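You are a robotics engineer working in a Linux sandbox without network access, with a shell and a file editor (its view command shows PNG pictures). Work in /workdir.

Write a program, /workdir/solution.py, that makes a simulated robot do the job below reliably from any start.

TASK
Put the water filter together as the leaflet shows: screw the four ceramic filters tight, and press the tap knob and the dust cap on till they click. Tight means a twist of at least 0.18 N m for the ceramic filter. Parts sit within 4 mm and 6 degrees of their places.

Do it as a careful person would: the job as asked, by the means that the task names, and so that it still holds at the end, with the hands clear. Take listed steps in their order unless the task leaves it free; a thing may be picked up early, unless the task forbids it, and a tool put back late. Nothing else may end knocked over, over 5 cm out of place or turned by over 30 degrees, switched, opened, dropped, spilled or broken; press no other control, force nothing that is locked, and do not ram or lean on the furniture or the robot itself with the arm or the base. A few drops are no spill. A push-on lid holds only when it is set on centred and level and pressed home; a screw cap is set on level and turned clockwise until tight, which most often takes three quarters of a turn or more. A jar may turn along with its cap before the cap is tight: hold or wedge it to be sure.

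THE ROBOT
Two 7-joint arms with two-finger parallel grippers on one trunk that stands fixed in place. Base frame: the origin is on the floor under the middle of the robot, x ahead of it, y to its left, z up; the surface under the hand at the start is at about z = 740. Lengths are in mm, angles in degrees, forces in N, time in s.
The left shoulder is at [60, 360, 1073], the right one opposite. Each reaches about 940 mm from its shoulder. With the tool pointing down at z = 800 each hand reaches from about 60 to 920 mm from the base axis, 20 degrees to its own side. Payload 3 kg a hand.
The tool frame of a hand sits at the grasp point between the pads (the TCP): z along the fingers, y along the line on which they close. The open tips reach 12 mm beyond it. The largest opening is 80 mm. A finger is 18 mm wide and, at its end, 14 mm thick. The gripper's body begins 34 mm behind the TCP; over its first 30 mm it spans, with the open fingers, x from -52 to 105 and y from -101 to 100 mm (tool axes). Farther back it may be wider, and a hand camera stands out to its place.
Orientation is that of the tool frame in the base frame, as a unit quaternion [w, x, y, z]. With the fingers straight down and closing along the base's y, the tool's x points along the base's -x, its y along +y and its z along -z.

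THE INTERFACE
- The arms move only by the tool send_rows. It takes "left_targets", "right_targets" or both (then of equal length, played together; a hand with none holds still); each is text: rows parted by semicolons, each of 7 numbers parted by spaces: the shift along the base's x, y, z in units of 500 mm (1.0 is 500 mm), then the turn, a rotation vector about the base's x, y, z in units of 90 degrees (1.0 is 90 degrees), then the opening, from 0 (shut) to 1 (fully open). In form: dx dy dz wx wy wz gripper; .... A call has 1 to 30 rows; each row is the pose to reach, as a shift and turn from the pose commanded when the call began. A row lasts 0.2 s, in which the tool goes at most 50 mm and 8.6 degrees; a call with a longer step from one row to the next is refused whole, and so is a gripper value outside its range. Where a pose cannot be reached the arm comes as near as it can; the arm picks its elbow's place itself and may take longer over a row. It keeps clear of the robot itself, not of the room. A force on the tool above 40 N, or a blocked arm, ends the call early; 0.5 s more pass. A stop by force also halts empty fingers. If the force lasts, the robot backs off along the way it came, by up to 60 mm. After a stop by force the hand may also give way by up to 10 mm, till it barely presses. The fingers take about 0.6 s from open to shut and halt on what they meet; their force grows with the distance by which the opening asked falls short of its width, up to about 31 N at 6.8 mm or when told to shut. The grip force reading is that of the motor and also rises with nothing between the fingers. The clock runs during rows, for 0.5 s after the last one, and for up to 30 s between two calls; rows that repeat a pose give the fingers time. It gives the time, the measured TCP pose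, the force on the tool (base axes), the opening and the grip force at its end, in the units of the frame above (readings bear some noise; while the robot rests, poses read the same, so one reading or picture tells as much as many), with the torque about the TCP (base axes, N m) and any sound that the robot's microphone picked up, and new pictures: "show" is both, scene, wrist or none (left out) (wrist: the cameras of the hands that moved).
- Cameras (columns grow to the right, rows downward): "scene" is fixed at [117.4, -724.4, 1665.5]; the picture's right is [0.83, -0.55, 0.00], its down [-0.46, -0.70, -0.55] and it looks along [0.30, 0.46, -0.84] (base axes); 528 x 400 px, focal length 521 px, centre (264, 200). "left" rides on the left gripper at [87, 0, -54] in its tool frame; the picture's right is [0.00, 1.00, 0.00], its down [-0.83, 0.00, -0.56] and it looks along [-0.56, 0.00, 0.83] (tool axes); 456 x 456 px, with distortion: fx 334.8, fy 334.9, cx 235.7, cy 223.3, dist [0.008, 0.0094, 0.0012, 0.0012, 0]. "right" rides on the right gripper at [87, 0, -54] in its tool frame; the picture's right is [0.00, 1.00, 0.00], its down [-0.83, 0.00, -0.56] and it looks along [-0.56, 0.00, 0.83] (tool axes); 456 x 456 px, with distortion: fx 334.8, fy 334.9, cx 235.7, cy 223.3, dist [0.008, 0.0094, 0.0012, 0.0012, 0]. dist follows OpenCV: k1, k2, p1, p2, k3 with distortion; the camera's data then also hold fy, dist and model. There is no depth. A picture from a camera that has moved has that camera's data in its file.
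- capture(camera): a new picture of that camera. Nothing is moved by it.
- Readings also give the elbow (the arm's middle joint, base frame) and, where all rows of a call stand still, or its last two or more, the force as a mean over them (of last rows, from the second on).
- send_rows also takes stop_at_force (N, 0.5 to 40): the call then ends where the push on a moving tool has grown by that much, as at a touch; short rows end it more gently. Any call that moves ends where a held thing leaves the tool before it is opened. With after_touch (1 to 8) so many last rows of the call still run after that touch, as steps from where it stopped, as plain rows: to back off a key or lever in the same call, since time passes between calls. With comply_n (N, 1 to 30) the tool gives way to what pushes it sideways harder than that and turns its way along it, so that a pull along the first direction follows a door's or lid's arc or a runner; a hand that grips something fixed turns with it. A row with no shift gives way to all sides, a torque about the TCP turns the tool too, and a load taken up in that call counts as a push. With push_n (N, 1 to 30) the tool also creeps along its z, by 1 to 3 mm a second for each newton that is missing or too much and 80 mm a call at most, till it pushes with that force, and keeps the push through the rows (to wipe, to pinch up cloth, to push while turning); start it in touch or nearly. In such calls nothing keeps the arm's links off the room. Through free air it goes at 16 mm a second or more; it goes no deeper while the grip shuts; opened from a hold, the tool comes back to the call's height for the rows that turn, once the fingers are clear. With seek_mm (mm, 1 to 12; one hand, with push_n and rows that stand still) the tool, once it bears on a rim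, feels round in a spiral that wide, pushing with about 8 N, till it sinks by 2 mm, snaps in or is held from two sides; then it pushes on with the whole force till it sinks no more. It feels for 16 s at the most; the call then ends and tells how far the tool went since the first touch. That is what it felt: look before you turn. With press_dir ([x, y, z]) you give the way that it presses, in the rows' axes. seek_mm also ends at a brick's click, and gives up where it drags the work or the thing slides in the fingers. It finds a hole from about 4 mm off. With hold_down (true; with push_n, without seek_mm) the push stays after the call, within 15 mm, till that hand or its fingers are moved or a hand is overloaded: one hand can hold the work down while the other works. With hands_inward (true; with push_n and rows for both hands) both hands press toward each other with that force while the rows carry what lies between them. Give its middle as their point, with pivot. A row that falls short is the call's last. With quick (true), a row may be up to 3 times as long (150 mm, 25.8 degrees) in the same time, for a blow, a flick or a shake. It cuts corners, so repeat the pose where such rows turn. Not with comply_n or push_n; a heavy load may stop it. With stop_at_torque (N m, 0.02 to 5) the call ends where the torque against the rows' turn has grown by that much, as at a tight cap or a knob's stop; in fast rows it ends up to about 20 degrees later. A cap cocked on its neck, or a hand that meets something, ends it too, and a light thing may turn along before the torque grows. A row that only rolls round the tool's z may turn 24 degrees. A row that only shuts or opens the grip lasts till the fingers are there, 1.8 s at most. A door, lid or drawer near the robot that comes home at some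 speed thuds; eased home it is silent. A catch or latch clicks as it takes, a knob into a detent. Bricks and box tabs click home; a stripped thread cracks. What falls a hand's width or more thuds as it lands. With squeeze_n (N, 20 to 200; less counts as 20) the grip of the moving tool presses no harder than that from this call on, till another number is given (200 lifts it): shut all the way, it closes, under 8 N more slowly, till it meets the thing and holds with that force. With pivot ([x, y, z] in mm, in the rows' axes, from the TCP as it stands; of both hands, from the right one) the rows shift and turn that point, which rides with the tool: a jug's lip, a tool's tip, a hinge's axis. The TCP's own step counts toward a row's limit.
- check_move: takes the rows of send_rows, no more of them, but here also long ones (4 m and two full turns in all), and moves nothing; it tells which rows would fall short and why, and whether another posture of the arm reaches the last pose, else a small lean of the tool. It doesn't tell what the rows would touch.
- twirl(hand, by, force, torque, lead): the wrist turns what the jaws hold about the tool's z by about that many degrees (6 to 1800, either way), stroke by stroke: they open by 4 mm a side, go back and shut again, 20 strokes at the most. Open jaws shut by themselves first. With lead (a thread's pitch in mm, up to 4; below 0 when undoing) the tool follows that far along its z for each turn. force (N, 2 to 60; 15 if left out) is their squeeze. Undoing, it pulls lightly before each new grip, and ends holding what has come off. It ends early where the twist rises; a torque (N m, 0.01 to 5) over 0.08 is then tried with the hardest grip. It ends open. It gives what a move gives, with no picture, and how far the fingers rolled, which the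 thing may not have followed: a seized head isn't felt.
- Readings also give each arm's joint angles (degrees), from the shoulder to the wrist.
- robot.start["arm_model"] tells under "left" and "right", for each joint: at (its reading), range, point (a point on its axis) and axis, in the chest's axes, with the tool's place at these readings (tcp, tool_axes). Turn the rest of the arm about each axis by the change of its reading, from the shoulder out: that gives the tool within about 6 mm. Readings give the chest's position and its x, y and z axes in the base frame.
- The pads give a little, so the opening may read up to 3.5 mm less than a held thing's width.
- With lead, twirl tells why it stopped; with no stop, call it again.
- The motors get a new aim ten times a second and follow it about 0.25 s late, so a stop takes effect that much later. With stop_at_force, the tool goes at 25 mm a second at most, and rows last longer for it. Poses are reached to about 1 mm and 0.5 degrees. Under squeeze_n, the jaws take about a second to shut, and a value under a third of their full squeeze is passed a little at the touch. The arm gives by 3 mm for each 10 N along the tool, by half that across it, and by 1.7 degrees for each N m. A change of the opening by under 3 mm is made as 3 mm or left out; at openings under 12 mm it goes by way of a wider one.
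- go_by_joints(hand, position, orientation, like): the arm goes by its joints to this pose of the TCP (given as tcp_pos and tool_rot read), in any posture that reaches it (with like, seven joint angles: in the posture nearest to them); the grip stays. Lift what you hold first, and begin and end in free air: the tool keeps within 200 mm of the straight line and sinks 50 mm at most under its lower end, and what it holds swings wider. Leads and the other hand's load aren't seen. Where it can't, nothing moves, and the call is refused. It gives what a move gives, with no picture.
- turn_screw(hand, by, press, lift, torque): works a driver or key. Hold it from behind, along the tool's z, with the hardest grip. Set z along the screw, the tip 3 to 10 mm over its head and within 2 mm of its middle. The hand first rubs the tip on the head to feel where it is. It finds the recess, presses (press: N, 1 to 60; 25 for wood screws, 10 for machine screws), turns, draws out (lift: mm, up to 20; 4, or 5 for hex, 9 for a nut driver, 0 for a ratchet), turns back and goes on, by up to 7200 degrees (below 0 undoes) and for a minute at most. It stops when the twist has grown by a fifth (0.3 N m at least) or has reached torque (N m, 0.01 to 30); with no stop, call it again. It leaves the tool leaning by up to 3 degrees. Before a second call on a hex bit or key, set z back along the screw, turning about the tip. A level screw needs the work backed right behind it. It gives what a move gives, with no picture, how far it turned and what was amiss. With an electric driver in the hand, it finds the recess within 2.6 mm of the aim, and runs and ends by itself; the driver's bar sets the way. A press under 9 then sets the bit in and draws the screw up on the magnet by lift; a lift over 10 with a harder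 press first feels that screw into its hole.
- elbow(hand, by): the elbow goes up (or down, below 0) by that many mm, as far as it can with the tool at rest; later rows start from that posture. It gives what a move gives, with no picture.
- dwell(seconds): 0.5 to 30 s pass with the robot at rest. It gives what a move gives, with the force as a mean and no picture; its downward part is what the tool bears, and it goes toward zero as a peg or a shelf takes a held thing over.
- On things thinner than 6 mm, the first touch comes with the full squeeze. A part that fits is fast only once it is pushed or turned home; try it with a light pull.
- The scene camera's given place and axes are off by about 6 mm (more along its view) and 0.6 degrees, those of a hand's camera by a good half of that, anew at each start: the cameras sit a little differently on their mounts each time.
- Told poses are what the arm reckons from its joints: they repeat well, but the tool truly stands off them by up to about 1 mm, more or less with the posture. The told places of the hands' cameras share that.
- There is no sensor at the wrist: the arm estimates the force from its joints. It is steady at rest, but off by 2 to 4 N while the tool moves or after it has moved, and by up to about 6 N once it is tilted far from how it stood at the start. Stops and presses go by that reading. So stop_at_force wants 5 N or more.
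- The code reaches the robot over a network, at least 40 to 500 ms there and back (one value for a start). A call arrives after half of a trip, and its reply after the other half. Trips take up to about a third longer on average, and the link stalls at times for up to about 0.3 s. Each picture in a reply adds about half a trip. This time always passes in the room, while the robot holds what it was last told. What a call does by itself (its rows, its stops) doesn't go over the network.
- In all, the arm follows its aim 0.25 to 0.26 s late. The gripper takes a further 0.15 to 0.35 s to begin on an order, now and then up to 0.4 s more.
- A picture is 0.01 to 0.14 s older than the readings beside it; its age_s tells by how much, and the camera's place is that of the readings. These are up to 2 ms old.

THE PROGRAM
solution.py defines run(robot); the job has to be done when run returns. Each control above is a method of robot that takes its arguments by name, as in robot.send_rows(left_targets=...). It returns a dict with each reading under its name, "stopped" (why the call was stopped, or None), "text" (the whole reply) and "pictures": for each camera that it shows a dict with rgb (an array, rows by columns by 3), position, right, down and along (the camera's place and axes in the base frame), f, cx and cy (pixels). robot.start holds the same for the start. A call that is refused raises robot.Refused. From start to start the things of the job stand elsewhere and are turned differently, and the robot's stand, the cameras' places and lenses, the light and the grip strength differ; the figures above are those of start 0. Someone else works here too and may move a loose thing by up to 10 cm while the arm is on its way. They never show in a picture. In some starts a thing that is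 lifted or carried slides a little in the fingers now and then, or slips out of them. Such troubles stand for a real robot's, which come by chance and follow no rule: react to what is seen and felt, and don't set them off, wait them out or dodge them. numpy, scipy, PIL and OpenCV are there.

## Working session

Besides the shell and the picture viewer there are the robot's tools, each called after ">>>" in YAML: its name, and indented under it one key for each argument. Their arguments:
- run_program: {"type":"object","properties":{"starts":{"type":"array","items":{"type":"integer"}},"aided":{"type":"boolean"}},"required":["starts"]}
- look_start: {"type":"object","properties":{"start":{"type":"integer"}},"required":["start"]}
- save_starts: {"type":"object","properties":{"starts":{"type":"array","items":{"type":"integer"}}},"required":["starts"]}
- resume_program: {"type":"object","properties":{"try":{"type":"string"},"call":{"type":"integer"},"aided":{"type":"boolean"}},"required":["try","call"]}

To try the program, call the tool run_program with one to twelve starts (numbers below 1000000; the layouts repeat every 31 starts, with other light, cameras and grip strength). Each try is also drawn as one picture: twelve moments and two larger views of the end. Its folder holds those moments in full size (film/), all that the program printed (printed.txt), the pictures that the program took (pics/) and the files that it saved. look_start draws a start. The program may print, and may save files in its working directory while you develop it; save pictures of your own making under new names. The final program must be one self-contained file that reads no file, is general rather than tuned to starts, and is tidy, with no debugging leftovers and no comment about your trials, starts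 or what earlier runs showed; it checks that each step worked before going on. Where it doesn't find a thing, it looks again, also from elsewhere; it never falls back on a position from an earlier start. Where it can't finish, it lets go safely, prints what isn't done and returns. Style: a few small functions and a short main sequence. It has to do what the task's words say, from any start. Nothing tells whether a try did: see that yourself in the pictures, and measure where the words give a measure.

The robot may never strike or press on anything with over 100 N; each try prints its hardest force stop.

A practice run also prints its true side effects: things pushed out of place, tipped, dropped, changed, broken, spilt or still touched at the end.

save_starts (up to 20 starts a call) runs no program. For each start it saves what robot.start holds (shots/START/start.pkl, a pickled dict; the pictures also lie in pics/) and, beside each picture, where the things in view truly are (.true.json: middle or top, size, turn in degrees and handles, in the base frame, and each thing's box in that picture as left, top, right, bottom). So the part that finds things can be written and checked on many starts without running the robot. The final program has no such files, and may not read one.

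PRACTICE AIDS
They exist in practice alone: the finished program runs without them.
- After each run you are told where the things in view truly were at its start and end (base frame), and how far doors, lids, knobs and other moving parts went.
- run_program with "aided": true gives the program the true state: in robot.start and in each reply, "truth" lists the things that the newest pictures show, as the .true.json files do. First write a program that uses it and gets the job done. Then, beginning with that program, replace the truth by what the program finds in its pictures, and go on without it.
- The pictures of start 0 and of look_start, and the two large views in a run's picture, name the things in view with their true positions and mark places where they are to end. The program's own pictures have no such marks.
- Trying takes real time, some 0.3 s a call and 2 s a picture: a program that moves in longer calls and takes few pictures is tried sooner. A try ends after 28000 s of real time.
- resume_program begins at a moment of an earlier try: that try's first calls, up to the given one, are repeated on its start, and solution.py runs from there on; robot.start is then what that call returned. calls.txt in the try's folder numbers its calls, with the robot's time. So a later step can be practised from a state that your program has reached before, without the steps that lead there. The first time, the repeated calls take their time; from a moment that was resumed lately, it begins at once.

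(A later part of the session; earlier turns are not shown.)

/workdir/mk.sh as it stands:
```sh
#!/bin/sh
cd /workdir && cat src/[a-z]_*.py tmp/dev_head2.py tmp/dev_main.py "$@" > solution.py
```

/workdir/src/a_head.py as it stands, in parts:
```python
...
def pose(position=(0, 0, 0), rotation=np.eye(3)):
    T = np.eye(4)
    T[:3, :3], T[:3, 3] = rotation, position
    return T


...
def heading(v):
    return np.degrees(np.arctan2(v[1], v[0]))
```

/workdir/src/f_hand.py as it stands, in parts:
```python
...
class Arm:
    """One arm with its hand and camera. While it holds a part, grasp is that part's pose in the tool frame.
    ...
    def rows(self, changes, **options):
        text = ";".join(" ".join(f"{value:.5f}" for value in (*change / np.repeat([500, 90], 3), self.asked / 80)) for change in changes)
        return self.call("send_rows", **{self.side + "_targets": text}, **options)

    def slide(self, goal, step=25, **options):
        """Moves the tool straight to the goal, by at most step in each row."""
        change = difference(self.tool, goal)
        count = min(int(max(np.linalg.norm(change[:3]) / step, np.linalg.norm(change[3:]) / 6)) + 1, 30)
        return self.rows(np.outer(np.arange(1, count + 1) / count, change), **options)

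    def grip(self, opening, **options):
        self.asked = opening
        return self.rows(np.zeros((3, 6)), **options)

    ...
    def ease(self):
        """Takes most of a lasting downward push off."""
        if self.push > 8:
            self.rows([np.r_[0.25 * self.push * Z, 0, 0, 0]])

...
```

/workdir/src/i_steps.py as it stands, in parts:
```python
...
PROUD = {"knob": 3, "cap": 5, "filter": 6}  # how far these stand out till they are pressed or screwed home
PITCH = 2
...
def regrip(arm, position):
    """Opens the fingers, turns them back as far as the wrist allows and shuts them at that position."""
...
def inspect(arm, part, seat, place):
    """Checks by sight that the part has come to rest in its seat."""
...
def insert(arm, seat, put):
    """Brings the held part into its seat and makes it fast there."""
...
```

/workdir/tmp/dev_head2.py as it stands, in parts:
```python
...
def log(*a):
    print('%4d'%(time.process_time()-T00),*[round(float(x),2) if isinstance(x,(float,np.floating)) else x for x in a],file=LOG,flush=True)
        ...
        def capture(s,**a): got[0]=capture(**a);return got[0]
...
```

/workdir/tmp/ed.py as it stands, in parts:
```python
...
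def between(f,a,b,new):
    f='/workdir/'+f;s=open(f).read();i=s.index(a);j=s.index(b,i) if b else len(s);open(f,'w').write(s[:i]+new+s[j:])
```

```bash
cd /workdir && for r in 014 015 016; do echo == $r; cut -c1-200 runs/${r}_start34/log.txt | grep -v "^ *[0-9]*   call" | tail -32; done
```

```text
== 014
   0 [('tank', 589, 20, 818), ('knob', 493, 20, 829), ('beige', 590, -12, 838), ('black', 589, 52, 838), ('plate', 591, 20, 902), ('washer', 620, 47, 896), ('washer', 561, 48, 896), ('washer', 561, -1
   0 leaflet [[[738.0, -71.0, 741.0], [736.0, -481.0, 741.0]]]
v0   0 rel -36.0 f [620.0, 48.0, 941.0] -130.0 p [588.0, 21.0, 902.0] -94.0 k [572.0, 20.0] -90.0 tool [620.2  48.3 976.1] -130.2 [0.39, 0.06, 0.0] [1.2, -1.3, 0.6] 25.5
   0 ["right joints allow a turn about the tool's z of: [140.0, -220.0]"] [0.38, 0.16, 0.03] 25.5
v1   0 rel -36.0 f [621.0, 49.0, 941.0] -130.0 p [589.0, 21.0, 902.0] -94.0 k [572.0, 20.0] -90.0 tool [620.4  48.4 976.1] -130.2 [0.38, 0.16, 0.03] [-3.0, -5.0, 14.2] 25.5
v2   0 rel -39.0 f [621.0, 49.0, 941.0] -133.0 p [589.0, 21.0, 902.0] -94.0 k [572.0, 20.0] -90.0 tool [620.6  49.  975.9] -132.8 [0.46, 0.1, 0.2] [-3.2, -4.9, 15.4] 25.5
v3   0 rel -42.0 f [621.0, 49.0, 941.0] -136.0 p [589.0, 21.0, 902.0] -94.0 k [572.0, 20.0] -90.0 tool [620.7  49.2 975.9] -136.0 [0.52, 0.29, 0.11] [-1.6, -2.7, 15.5] 25.5
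v4   0 rel -45.0 f [621.0, 49.0, 941.0] -139.0 p [589.0, 21.0, 902.0] -94.0 k [572.0, 20.0] -90.0 tool [620.8  49.3 975.8] -138.9 [0.49, 0.38, 0.2] [-1.2, -3.2, 14.7] 25.5
v5   0 rel -47.0 f [621.0, 49.0, 941.0] -141.0 p [589.0, 21.0, 902.0] -94.0 k [572.0, 20.0] -90.0 tool [620.9  49.3 975.7] -141.7 [0.24, 0.22, 0.16] [-1.7, -3.4, 14.8] 25.5
v6   0 rel -48.0 f [621.0, 49.0, 941.0] -142.0 p [589.0, 21.0, 902.0] -94.0 k [573.0, 21.0] -90.0 tool [621.   49.5 975.4] -144.4 [0.35, 0.41, 0.14] [-0.9, -2.6, 15.3] 25.5
v7   0 rel -48.0 f [621.0, 49.0, 941.0] -142.0 p [589.0, 22.0, 902.0] -94.0 k [573.0, 21.0] -90.0 tool [620.9  49.4 975.2] -147.6 [0.37, 0.42, 0.35] [-1.6, -2.8, 15.1] 25.5
v8   0 rel -49.0 f [621.0, 49.0, 941.0] -143.0 p [589.0, 22.0, 902.0] -94.0 k [573.0, 21.0] -90.0 tool [620.6  49.2 975.1] -150.5 [0.67, 0.47, 0.31] [-2.1, -4.5, 14.7] 25.3
v9   0 rel -49.0 f [621.0, 49.0, 941.0] -143.0 p [589.0, 22.0, 902.0] -94.0 k [573.0, 21.0] -90.0 tool [620.4  48.9 975.1] -153.5 [0.57, 0.46, 0.51] [-3.1, -4.3, 15.1] 25.3
v10   0 rel -50.0 f [622.0, 50.0, 941.0] -145.0 p [589.0, 22.0, 903.0] -95.0 k [572.0, 21.0] -90.0 tool [620.6  49.1 975.1] -156.4 [0.53, 0.45, 0.62] [-5.0, -3.6, 15.5] 25.3
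v11   0 rel -51.0 f [622.0, 50.0, 941.0] -146.0 p [589.0, 23.0, 903.0] -95.0 k [572.0, 22.0] -91.0 tool [620.3  49.2 975.1] -159.5 [0.62, 0.29, 0.57] [-3.5, -2.8, 15.4] 25.3
v12   0 rel -52.0 f [622.0, 50.0, 941.0] -149.0 p [588.0, 24.0, 902.0] -97.0 k [571.0, 23.0] -92.0 tool [620.2  49.8 975.2] -162.3 [0.59, 0.36, 0.62] [-2.1, -3.3, 14.8] 25.3
v13   0 rel -52.0 f [622.0, 49.0, 941.0] -151.0 p [588.0, 24.0, 903.0] -99.0 k [571.0, 24.0] -92.0 tool [620.9  49.  975.1] -165.3 [0.64, 0.28, 0.62] [-2.3, -3.6, 15.3] 25.3
v14   0 rel -53.0 f [623.0, 49.0, 941.0] -154.0 p [587.0, 25.0, 903.0] -101.0 k [570.0, 25.0] -94.0 tool [621.1  49.  975.1] -168.7 [0.75, 0.41, 0.16] [-2.6, -6.3, 14.9] 25.3
v15   0 rel -53.0 f [622.0, 49.0, 941.0] -157.0 p [586.0, 27.0, 903.0] -104.0 k [568.0, 27.0] -95.0 tool [620.3  48.9 975.1] -171.6 [0.57, 0.23, 0.44] [-4.1, -6.9, 14.9] 25.3
v16   0 rel -54.0 f [622.0, 49.0, 941.0] -166.0 p [583.0, 33.0, 903.0] -112.0 k [565.0, 35.0] -101.0 tool [620.1  49.5 975.2] 179.6 [0.51, 0.19, 0.38] [-4.4, -2.9, 15.5] 25.3
v17   0 rel -54.0 f [621.0, 50.0, 941.0] -175.0 p [580.0, 39.0, 903.0] -121.0 k [563.0, 42.0] -106.0 tool [619.9  50.2 975.2] 170.7 [0.51, 0.11, 0.33] [-5.6, -2.1, 15.3] 25.3
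v18   0 rel -54.0 f [621.0, 50.0, 941.0] 177.0 p [579.0, 46.0, 903.0] -129.0 k [562.0, 50.0] -111.0 tool [619.8  50.8 975.1] 161.6 [0.59, -0.09, 0.32] [-6.2, -2.3, 14.6] 25.3
v19   0 rel -54.0 f [622.0, 50.0, 941.0] 170.0 p [579.0, 51.0, 903.0] -136.0 k [563.0, 57.0] -116.0 tool [619.8  51.2 975. ] 152.8 [0.77, 0.05, 0.49] [-3.9, -1.4, 16.6] 25.3
v20   0 rel -54.0 f [622.0, 49.0, 941.0] 167.0 p [580.0, 52.0, 903.0] -139.0 k [563.0, 59.0] -117.0 tool [619.8  51.2 975.1] 143.6 [0.73, -0.08, 0.62] [-4.3, -2.3, 17.3] 25.5
v21   0 rel -55.0 f [623.0, 48.0, 941.0] 165.0 p [580.0, 52.0, 903.0] -140.0 k [563.0, 59.0] -117.0 tool [620.   52.  975.3] 134.4 [0.54, -0.09, 0.34] [-4.6, -0.3, 14.7] 25.3
v22   0 rel -55.0 f [623.0, 47.0, 941.0] 160.0 p [580.0, 54.0, 903.0] -145.0 k [564.0, 62.0] -119.0 tool [620.   52.3 975.3] 125.8 [0.56, -0.42, 0.43] [-4.6, 0.6, 14.8] 25.1
v23   0 rel -56.0 f [622.0, 46.0, 941.0] 152.0 p [581.0, 59.0, 903.0] -152.0 k [565.0, 67.0] -122.0 tool [620.3  51.5 975.2] 116.8 [0.31, -0.18, 0.48] [-3.7, 0.2, 16.2] 25.1
v24   0 rel -56.0 f [622.0, 46.0, 941.0] 145.0 p [583.0, 63.0, 904.0] -159.0 k [567.0, 72.0] -126.0 tool [620.6  51.5 975.3] 107.8 [0.41, -0.32, 0.6] [-5.3, -0.8, 17.4] 25.3
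v25   0 rel -56.0 f [621.0, 44.0, 941.0] 143.0 p [583.0, 63.0, 903.0] -161.0 k [568.0, 73.0] -126.0 tool [620.4  51.8 975.1] 98.8 [0.07, -0.33, 0.61] [-2.8, 2.8, 13.6] 25.5
v26   0 rel -56.0 f [621.0, 43.0, 941.0] 141.0 p [583.0, 63.0, 903.0] -163.0 k [568.0, 73.0] -126.0 tool [620.9  51.8 975. ] 89.5 [0.29, -0.32, 0.39] [-0.3, 3.5, 15.1] 25.3
v27   0 rel -56.0 f [619.0, 41.0, 941.0] 137.0 p [583.0, 63.0, 903.0] -167.0 k [568.0, 73.0] -127.0 tool [621.5  50.8 975.2] 80.7 [0.21, -0.18, 0.51] [-1.2, -0.4, 17.5] 25.3
== 015
   0 [('tank', 589, 20, 818), ('knob', 493, 20, 829), ('beige', 590, -12, 838), ('black', 589, 52, 838), ('plate', 591, 20, 902), ('washer', 620, 47, 896), ('washer', 561, 48, 896), ('washer', 561, -1
   0 leaflet [[[738.0, -71.0, 741.0], [736.0, -481.0, 741.0]]]
v0   0  rel -36 wind 0 f [620, 48, 941] p [588, 21, 902] -94 k [572, 20] -90 z 976.1 j7 -7 0.02 [1, -1, 0] 25.5
v1   0 undone rel 80 wind 0 f [620, 49, 942] p [589, 19, 902] -90 k [572, 20] -90 z 976.8 j7 -123 0.11 [0, -1, 6] 25.5
v2   0 fast rel -47 wind -10 f [621, 50, 941] p [591, 19, 902] -89 k [572, 20] -90 z 975.4 j7 7 -0.01 [0, 0, 2] 25.3
v3   0 open rel -47 wind -10 f [621, 50, 941] p [591, 20, 902] -89 k [572, 20] -90 z 975.3 j7 7 -0.03 [0, -1, 1] 35.1
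v4   0 regrip rel -47 wind 90 f [620, 50, 941] p [591, 19, 902] -89 k [572, 20] -90 z 975.7 j7 -89 0.09 [2, -1, 1] 25.5
v5   0 push rel -47 wind 90 f [621, 50, 941] p [591, 19, 902] -89 k [572, 20] -90 z 975.5 j7 -89 0.17 [-3, -7, 27] 25.5
v6   0 slow rel -49 wind 80 f [621, 51, 941] p [592, 21, 902] -89 k [572, 21] -90 z 974.9 j7 -78 0.29 [-2, -1, 1] 25.3
v7   0 open rel -49 wind 80 f [620, 50, 941] p [590, 20, 902] -89 k [572, 21] -90 z 974.6 j7 -78 0.17 [0, 0, 1] 35.1
v8   0 regrip rel -48 wind 80 f [622, 52, 941] p [592, 22, 903] -90 k [573, 21] -90 z 975.3 j7 -78 0.1 [-8, -6, 28] 25.3
v9   0 undo rel -47 wind 81 f [622, 52, 941] p [592, 22, 903] -89 k [573, 21] -90 z 975.2 j7 -80 0.03 [-6, -6, 28] 25.3
v10   0 undo rel -44 wind 81 f [622, 52, 941] p [592, 22, 903] -89 k [573, 21] -90 z 975.2 j7 -83 -0.02 [-8, -7, 28] 25.3
v11   0 undo rel -41 wind 81 f [622, 52, 941] p [592, 22, 903] -89 k [573, 21] -90 z 975.2 j7 -86 0.24 [-8, -6, 28] 25.3
v12   0 undo rel -38 wind 81 f [622, 52, 941] p [592, 22, 903] -89 k [573, 21] -90 z 975.4 j7 -89 0.1 [-7, -7, 27] 25.3
v13   0 undo rel -35 wind 81 f [622, 52, 941] p [592, 22, 902] -89 k [573, 21] -90 z 975.4 j7 -92 0.07 [-3, -4, 28] 25.3
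v14   0 undo rel -32 wind 81 f [622, 52, 941] p [592, 22, 902] -89 k [573, 21] -90 z 975.4 j7 -95 0.04 [-1, -4, 27] 25.3
v15   0 undo rel -29 wind 81 f [622, 52, 941] p [593, 22, 902] -89 k [573, 21] -90 z 975.4 j7 -97 0.14 [-2, -4, 29] 25.3
v16   0 on rel -34 wind 80 f [622, 52, 941] p [593, 22, 902] -89 k [574, 21] -90 z 975.3 j7 -92 0.29 [-4, -6, 30] 25.3
v17   0 on rel -40 wind 80 f [622, 52, 941] p [593, 22, 902] -89 k [574, 21] -90 z 975.2 j7 -86 0.26 [-7, -6, 30] 25.3
v18   0 on rel -46 wind 81 f [622, 52, 941] p [593, 22, 902] -89 k [574, 21] -90 z 975.2 j7 -81 0.49 [-5, -8, 30] 25.3
v19   0 on rel -50 wind 79 f [623, 52, 941] p [593, 22, 902] -89 k [574, 21] -90 z 975.1 j7 -75 0.54 [-6, -7, 28] 25.3
v20   0 on rel -51 wind 75 f [622, 53, 941] p [593, 23, 902] -90 k [574, 21] -90 z 974.8 j7 -70 0.75 [-3, -7, 30] 25.3
v21   0 on rel -52 wind 71 f [623, 54, 941] p [592, 24, 903] -91 k [573, 23] -91 z 974.9 j7 -64 0.57 [-4, -9, 30] 25.5
v22   0 on rel -52 wind 67 f [622, 55, 941] p [591, 26, 903] -93 k [571, 25] -93 z 975.0 j7 -58 0.45 [-5, -8, 30] 25.5
v23   0 on rel -52 wind 64 f [622, 56, 941] p [589, 29, 903] -96 k [569, 29] -96 z 975.3 j7 -52 0.34 [-6, -6, 30] 25.5
v24   0 on rel -52 wind 60 f [622, 58, 941] p [588, 32, 903] -98 k [568, 32] -98 z 975.3 j7 -47 0.33 [-10, -5, 30] 25.3
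v25   0 on rel -53 wind 59 f [622, 60, 941] p [586, 36, 903] -102 k [566, 39] -102 z 975.2 j7 -41 0.48 [-9, -3, 28] 25.3
v26   0 on rel -53 wind 58 f [623, 62, 941] p [585, 42, 903] -107 k [566, 47] -107 z 975.2 j7 -35 0.52 [-10, -1, 32] 25.3
v27   0 on rel -53 wind 56 f [624, 64, 941] p [585, 47, 903] -111 k [567, 52] -111 z 974.9 j7 -30 0.38 [-10, 4, 28] 25.3
== 016
v156 183 look washer 0.89 0.63 [ 0.2  0.   0.   0.   0.  -0. ]
 183 gripped 28.3 29.8
v157 184 grasp washer 0.74 [-1.6 -0.6  1.7  1.1 -0.8  0. ] opening 28.3
 184 put 10.23 False [580. 250. 749.] [ 30.  24. -17. 131.  13.  26. -68.]
v158 185 grasp washer 0.8 [-0.7 -0.2 -0.2  0.  -0.   0. ] opening 28.3
 185 down [ 0.5 -0.3 -1.5  0.1 -0.4  0.1]
 188 plan washer [580. 250. 753.] 13.02 1.59 left 0.0 [ 30.  19. -18. 131.  11.  31. -71.]
v159 188 look washer 0.84 0.83 [ 0.1  1.2  0.   0.  -0.  -0. ]
v160 189 look washer 0.75 0.6 [-0.3  0.3  0.   0.  -0.   0. ]
 189 gripped 28.1 29.8
v161 189 grasp washer 0.75 [-0.7 -0.4  1.2 -0.2 -0.8 -0. ] opening 28.1
 189 put 9.89 False [580. 250. 749.] [  1.  24.  10. 130.  -9.  27. -26.]
v162 190 grasp washer 0.8 [ 0.4  0.3  0.  -0.  -0.  -0. ] opening 28.1
 190 down [ 0.1 -0.1 -1.8  0.1 -0.1 -0.2]
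 193 plan washer [580. 250. 753.] 12.95 1.26 left 0.0 [  7.  18.   5. 131.  -3.  31. -31.]
v163 194 look washer 0.85 0.84 [-1.1  1.   0.   0.   0.   0. ]
v164 194 look washer 0.87 0.41 [-0.  -0.1  0.  -0.   0.  -0. ]
 194 gripped 27.7 29.8
v165 194 grasp washer 0.72 [-0.4 -0.5  0.  -0.  -0.   0. ] opening 27.7
 194 put 10.04 False [580. 250. 749.] [ 19.  24.  -7. 131.   6.  26. -38.]
v166 195 grasp washer 0.75 [-0.6 -0.2 -0.2 -0.  -0.1  0. ] opening 27.7
 195 down [ 0.1 -0.7 -1.1 -0.  -0.1  0.3]
 198 plan washer [580. 250. 753.] 14.08 1.42 left 0.0 [ 24.  19. -12. 131.   7.  31. -68.]
v167 199 look washer 0.83 0.82 [-0.5  0.7  0.   0.   0.   0. ]
v168 199 look washer 0.86 0.53 [-0.1 -0.   0.   0.   0.   0. ]
 199 gripped 27.9 29.8
v169 200 grasp washer 0.71 [-2.2 -0.5  2.1 -0.4 -0.8 -0. ] opening 27.9
 200 put 9.53 False [580. 250. 749.] [ -7.  25.  17. 130. -17.  28. -51.]
v170 201 grasp washer 0.77 [-0.2 -0.1 -0.2 -0.  -0.1  0. ] opening 27.9
 201 down [-0.1  0.2 -1.5 -0.1  0.2 -0. ]
 201 TROUBLE no grip brings the washer to its seat
 202 end 647
```

```bash
cd /workdir && for r in 017_start32 017_start34; do echo == $r; grep -n "stroke\|gripped" runs/$r/log.txt | cut -c1-160 | tail -32; done; cat tmp/dev_head.py | head -50
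```

```text
== 017_start32
19:  92 gripped 24.8 25.6 [ 0.4 -0.  -0.2]
72: 105 gripped 24.5 25.6 [ 0.1  0.  -0.1]
92: 112 gripped 17.7 18 [-0.6  0.  -0.2]
108: 119 gripped 17.4 18 [ 0.3 -0.  -0.2]
125: 129 gripped 13.6 13.8 [ 0.1 -0.   0.1]
139: 137 gripped 27.9 29.8 [0.1 0.  0.1]
155: 141 gripped 28.5 29.8 [-0.3  0.   0. ]
171: 147 gripped 27.9 29.8 [-0.7  0.   0.2]
187: 153 gripped 27.9 29.8 [0.1 0.  0. ]
203: 159 gripped 36.0 37.4 [-0.1  0.   0.6]
211: 163 gripped 25.1 25.6 [-0.2  0.  -0.1]
219: 165 stroke 86.0 [572.3 102.2 983.8] 25.1 [49. 30. -9. 90.  5. 60. 85.]
221: 165 stroke 176.3 [572.6 101.4 979.8] 25.1 [ 29.  30.  16.  91.  -9.  60. -47.]
222: 165 stroke 202.7 [573.5 101.7 979.9] 25.4 [  19.   33.   28.   90.  -17.   61. -118.]
223: 165 stroke 426.8 [574.  102.9 966.7] 36.0 [46. 31. -5. 90.  3. 59. 76.]
224: 165 stroke 639.3 [574.8 103.2 962.3] 36.3 [45. 31. -4. 91.  2. 57. 77.]
226: 165 stroke 815.4 [575.2 103.5 960.7] 36.3 [39. 31.  4. 91. -3. 57. 40.]
227: 165 stroke 841.6 [576.  104.7 961.2] 36.3 [  17.   36.   31.   89.  -20.   61. -113.]
228: 165 stroke 1064.8 [576.7 104.9 958.6] 36.3 [45. 32. -3. 91.  1. 57. 76.]
229: 165 stroke 1278.1 [577.1 105.2 956.8] 36.3 [44. 32. -2. 91.  0. 56. 77.]
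231: 165 stroke 1434.6 [577.4 105.8 955.9] 36.3 [35. 32.  8. 92. -6. 55. 20.]
232: 165 stroke 1460.6 [577.  106.6 956.4] 36.3 [  16.   38.   33.   88.  -21.   62. -114.]
234: 165 stroke 1636.7 [578.1 107.2 955.5] 36.6 [37. 32.  6. 92. -5. 55. 29.]
235: 165 stroke 1662.9 [577.9 107.9 956.1] 36.6 [  16.   38.   33.   87.  -20.   62. -115.]
236: 165 stroke 1887.9 [579.2 108.  954.6] 36.6 [46. 33. -4. 90. -1. 57. 78.]
237: 165 stroke 2104.0 [579.4 108.1 952.6] 36.6 [45. 33. -3. 90. -1. 56. 78.]
239: 165 stroke 2123.1 [578.2 108.8 953.1] 36.6 [  15.   39.   34.   87.  -22.   62. -119.]
246: 185 gripped 25.1 25.6 [ 0.1  0.  -0.5]
263: 233 gripped 25.1 25.6 [-0.2  0.   0.2]
276: 267 gripped 35.6 25.6 [0.1 0.  0.9]
289: 307 gripped 36.0 25.6 [ 0.4 -0.  -0.4]
302: 342 gripped 35.6 25.6 [ 0.9 -0.   0.1]
== 017_start34
44: 106 gripped 17.5 18 [ 0.1 -0.  -0.2]
63: 115 gripped 17.5 18 [-0.1  0.   0.1]
73: 126 gripped 17.5 18 [-0.7 -0.  -0.1]
91: 150 gripped 17.5 18 [-0.2 -0.   0.1]
98: 175 gripped 17.3 18 [ 0.6 -0.   0.4]
105: 197 gripped 17.3 18 [ 0.4 -0.   0.7]
122: 206 gripped 13.7 13.8 [ 0.4 -0.  -0.2]
136: 215 gripped 28.1 29.8 [-0.3 -0.  -0.6]
146: 226 gripped 28.1 29.8 [1.  0.  0.1]
162: 231 gripped 28.1 29.8 [ 0.2 -0.   0.1]
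178: 237 gripped 28.1 29.8 [ 0.3 -0.   0. ]
194: 242 gripped 28.5 29.8 [-0.6 -0.   1.5]
234: 303 gripped 27.7 29.8 [-0.3  0.   0.6]
250: 313 gripped 35.9 37.4 [-0.2  0.   0.1]
260: 318 gripped 25.3 25.6 [-0.3  0.  -0.5]
273: 322 stroke 17.8 [622.6 -11.5 981.5] 25.3 [ 26.  24.   6. 100.  -4.  56.  13.]
274: 322 stroke 43.7 [623.8 -11.  980.1] 25.3 [   8.   27.   27.   98.  -14.   59. -116.]
275: 322 stroke 270.0 [623.6 -10.4 966.9] 35.7 [37. 26. -5. 99.  1. 55. 79.]
277: 322 stroke 401.2 [623.8 -10.5 965. ] 35.9 [ 23.  25.  10. 101.  -5.  53.  -8.]
278: 322 stroke 427.1 [625.   -9.6 963.3] 35.9 [   7.   29.   29.   98.  -15.   58. -117.]
279: 322 stroke 653.0 [625.2  -9.2 960.1] 35.9 [37. 26. -5. 99.  0. 54. 79.]
280: 322 stroke 872.0 [625.5  -9.  958.8] 35.9 [37. 26. -5. 99. -0. 54. 80.]
281: 322 stroke 1090.4 [623.8  -8.5 950.3] 36.7 [37. 27. -5. 99. -0. 54. 79.]
283: 322 stroke 1224.2 [623.9  -9.5 950.9] 36.7 [ 23.  26.  10. 101.  -6.  51.  -5.]
284: 322 stroke 1249.8 [624.9  -9.2 951.4] 36.7 [   6.   31.   30.   98.  -16.   57. -116.]
285: 322 stroke 1474.5 [624.6  -7.5 950.3] 36.7 [37. 27. -5. 99.  0. 54. 78.]
286: 322 stroke 1691.3 [624.9  -7.9 950.3] 36.7 [36. 27. -4. 99.  0. 54. 78.]
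287: 322 stroke 1908.4 [625.   -7.9 950.1] 36.7 [36. 27. -4. 99.  0. 54. 79.]
288: 322 stroke 2125.6 [624.9  -7.8 950.3] 36.7 [36. 27. -4. 99.  0. 54. 79.]
289: 322 stroke 2342.2 [625.   -7.8 950.3] 36.7 [36. 27. -4. 99.  0. 54. 78.]
291: 322 stroke 2375.8 [625.5  -8.5 951.4] 36.7 [   6.   30.   29.   98.  -16.   56. -104.]
298: 338 gripped 25.3 25.6 [ 0.1 -0.   0. ]
import pickle,time,os,hashlib,glob
LOG=open('log.txt','w');T00=time.process_time()
def log(*a):
    print('%4d'%(time.process_time()-T00),*[round(float(x),2) if isinstance(x,(float,np.floating)) else x for x in a],file=LOG,flush=True)
np.set_printoptions(suppress=True,linewidth=170)
SHOTS=[];TRUTH=[];CALLS=[0];ARMS=[]
def snapshot(robot):
    s=ARMS[0].scene
    return dict(mat=(s.mat.T,s.mat.half),leaf=[(b.T,b.half) for b in s.fixtures],stack=[(p.kind,p.T) for p in s.stack],loose=[(p.kind,p.T) for p in s.loose],
        arms={a.side:dict(mount=a.camera.mount,gains=a.camera.gains,asked=a.asked,held=a.held and (a.held.kind,a.held.T),grasp=a.grasp) for a in ARMS},
        start={k:v for k,v in robot.start.items() if k in('arm_model','chest position','chest axes')},calls=CALLS[0])
def restore(d,arms):
    s=arms[0].scene;s.mat=Block(*d['mat']);s.fixtures=[Block(*b) for b in d['leaf']];s.stack=[Part(*p) for p in d['stack']];s.loose=[Part(*p) for p in d['loose']]
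    for a in arms:
        e=d['arms'][a.side];a.camera.mount,a.camera.gains,a.asked,a.grasp=e['mount'],e['gains'],e['asked'],e['grasp'];a.held=e['held'] and Part(*e['held'])
def checkpoint(robot,name):
    pickle.dump(snapshot(robot),open('state_%d.pkl'%CALLS[0],'wb'));log('==',name,'call',CALLS[0])
def hook(robot):
    def view(self):
        c=robot.capture(camera=self.side);p=c['pictures'][self.side];CALLS[0]+=1
        if 'truth' in c: TRUTH[:]=c['truth']
        pickle.dump(dict(side=self.side,pic=p,tool=self.tool,q=self.q,opening=self.opening,gains=self.camera.gains,mount=self.camera.mount,truth=c.get('truth'),snap=snapshot(robot),
             held=self.held and (self.held.kind,self.held.T),parts=[(t.kind,t.T) for t in (self.scene.stack+self.scene.loose if self.scene else [])]),open('v%03d.pkl'%len(SHOTS),'wb'))
        SHOTS.append(0);LOG.write('v%d'%(len(SHOTS)-1))
        return View(p,self.camera,self.tool,self.opening)
    Arm.view=view
    old=Arm.call
    def call(self,control,**a):
        try: r=old(self,control,**a)
        except Trouble as e:
            log('  REFUSED',control,self.q.round().tolist(),'->',np.round(a.get('like',0)).tolist(),np.round(a.get('position',0)).tolist(),e);raise
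        CALLS[0]+=1
        snd=[l for l in r['text'].split('\n') if l.startswith('heard')]
        if r['stopped'] or snd or control not in('send_rows','go_by_joints'): log('  call',CALLS[0],control,{k:v for k,v in a.items() if 'targets' not in k and k not in('position','like','orientation')},'|',(r['stopped'] or '')[:95],snd,r[self.side+'_contact_force'],self.tool[:3,3].round(1))
        self.last=r
        return r
    Arm.call=call
def setup(robot):
    d=None
    if robot.start['time_s']>0:
        d=pickle.load(open(open('/workdir/tmp/resume.txt').read().strip(),'rb'));d=d.get('snap',d);CALLS[0]=d['calls']
        pic=pickle.load(open('/workdir/shots/0/start.pkl','rb'))['pictures']
        robot.start={**robot.start,**d['start'],'pictures':pic}
    hook(robot)
    scene=Scene();arms = Arm(robot,'right',scene), Arm(robot,'left',scene);ARMS[:]=arms
    arms[0].other, arms[1].other = arms[1], arms[0]
    key='/workdir/tmp/cache2_'+hashlib.md5(np.round(robot.start['pictures']['right']['position']+robot.start['pictures']['left']['position'],1).tobytes()).hexdigest()[:8]+'.pkl'
    if d: restore(d,arms)
    elif os.path.exists(key): restore(pickle.load(open(key,'rb')),arms)
    else:
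```

```bash
cd /workdir && cat tmp/ed.py && python3 - <<'E'
import sys; sys.path.insert(0,'tmp')
from ed import *
between('src/i_steps.py','def regrip(','def inspect(','''def regrip(arm, position):
    """Opens the fingers, turns them back as far as the wrist allows and shuts them at that position."""
    arm.ease()
    arm.grip(max(38, arm.opening + 9))
    arm.slide(pose(position, arm.tool[:3, :3]))
    arm.roll(-np.clip(arm.q[6] + 150, 1, 260), 22)
    arm.grip(0)


def screw(arm, place):
    """Screws the held filter tight, stroke by stroke. The push keeps the plate and the tank from turning along."""
    arm.held, middle, snug, turned = None, arm.tool[:2, 3], False, 0
    for stroke in range(24):
        if not stroke or arm.q[6] > 50 or arm.opening > 28:
            regrip(arm, [*middle, place[2, 3] + 78 + max(PROUD["filter"] - turned * PITCH / 360, 0)])
        if not 22 < arm.opening < 28:
            return False
        start, (sweep, step, twist) = arm.q[6], (28, 1.5, 0.35) if snug else (np.clip(90 - arm.q[6], 10, 240), 9, 0.26)
        arm.rows(np.zeros((4, 6)), push_n=14)
        stopped = arm.roll(sweep, step, push_n=14, stop_at_torque=twist)["stopped"]
        turned += arm.q[6] - start
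        log("stroke", turned, arm.tool[:3, 3].round(1), arm.opening, arm.q.round())
        if snug and stopped and turned > 600:
            arm.rows(np.zeros((4, 6)), push_n=18)
            arm.roll(6, 1.5, push_n=18)
            return True
        snug = bool(stopped)
    return False


''')
E
cat > tmp/exp3.py <<'E'
_roll=Arm.roll
def roll(self,degrees,step,**o):
    r=_roll(self,degrees,step,**o);q=self.robot.capture(camera=self.side);CALLS[0]+=1;T=q.get('truth',[])
    g=lambda n:sorted([t for t in T if n in t['name'] and t['centre'][2]>800],key=lambda t:np.linalg.norm(t['centre'][:2]-self.tool[:2,3]))[:1]
    i=lambda v:np.round(v).astype(int).tolist()
    log('     roll',round(degrees),[(n[0],*i(t['centre']),i(t['yaw']),t['tilt']) for n in('ceramic','plate','steel') for t in g(n)],'tool',i(heading(self.tool[:,0])),r[self.side+'_torque'][2],i(r[self.side+'_contact_force']))
    return r
Arm.roll=roll
E
./mk.sh tmp/exp3.py; sed -n '/^def screw/,/^def inspect/p' src/i_steps.py | tail -8
```

```text
def sub(f,a,b):
    f='/workdir/'+f;s=open(f).read();assert s.count(a)==1,(f,a,s.count(a));open(f,'w').write(s.replace(a,b))
def between(f,a,b,new):
    f='/workdir/'+f;s=open(f).read();i=s.index(a);j=s.index(b,i) if b else len(s);open(f,'w').write(s[:i]+new+s[j:])
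            arm.rows(np.zeros((4, 6)), push_n=18)
            arm.roll(6, 1.5, push_n=18)
            return True
        snug = bool(stopped)
    return False


def inspect(arm, part, seat, place):
```

>>> resume_program:
  try: "017_start32"
  call: 372
  aided: true

```text
start 32: the program ran to its end; ended at 2110 s after 758 calls; force stops 0; side effects: none; picture: runs/019_start32/film.png
truly, at the start (base frame, mm): steel filter tank middle [522.0, 70.0, 819.0], turned -90.0 degrees; black cartridge middle [331.0, -198.0, 789.0], turned -69.0 degrees; beige cartridge middle [309.0, 2.0, 789.0], turned -162.0 degrees; blue filter plate middle [649.0, 257.0, 769.0], turned 177.0 degrees; red rubber washer middle [331.0, -112.0, 753.0], turned -102.0 degrees; red rubber washer middle [437.0, -469.0, 744.0], turned -19.0 degrees; red rubber washer middle [518.0, -386.0, 753.0], turned -112.0 degrees; red rubber washer middle [339.0, -353.0, 753.0], turned 66.0 degrees; clear upper tank middle [605.0, 466.0, 798.0], turned -52.0 degrees; blue filter lid middle [392.0, 360.0, 762.0], turned -90.0 degrees; white filler cup middle [378.0, 143.0, 762.0], turned 147.0 degrees; yellow felt plug middle [386.0, 509.0, 766.0], turned 158.0 degrees; red tap knob middle [387.0, -206.0, 762.0], turned -13.0 degrees; ceramic filter middle [562.0, -42.0, 767.0], turned 11.0 degrees; ceramic filter middle [404.0, -52.0, 768.0], turned 174.0 degrees; ceramic filter middle [471.0, -94.0, 768.0], turned 176.0 degrees
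truly, at the end (base frame, mm): steel filter tank middle [522.0, 75.0, 819.0], turned -94.0 degrees; blue filter plate middle [540.0, 75.0, 902.0], turned 178.0 degrees; clear upper tank middle [540.0, 75.0, 942.0], turned -86.0 degrees; blue filter lid middle [541.0, 74.0, 997.0], turned -124.0 degrees; white filler cup middle [540.0, 74.0, 1010.0], turned 143.0 degrees; yellow felt plug middle [388.0, 507.0, 766.0], turned 154.0 degrees; red tap knob middle [441.0, 80.0, 831.0], turned -143.0 degrees; ceramic filter middle [511.0, 106.0, 941.0], turned -118.0 degrees; ceramic filter middle [509.0, 46.0, 941.0], turned -127.0 degrees; black dust cap middle [613.0, -382.0, 759.0], turned 19.0 degrees
Trouble: the fingers did not get hold of the plug
Trouble: the fingers did not get hold of the plug
Trouble: the fingers did not get hold of the plug
Trouble: the fingers did not get hold of the plug
Trouble: the fingers did not get hold of the plug
Trouble: the fingers did not get hold of the plug
Trouble: the fingers did not get hold of the plug
Trouble: the fingers did not get hold of the plug
Not done: too much trouble with one step; not mounted:
```

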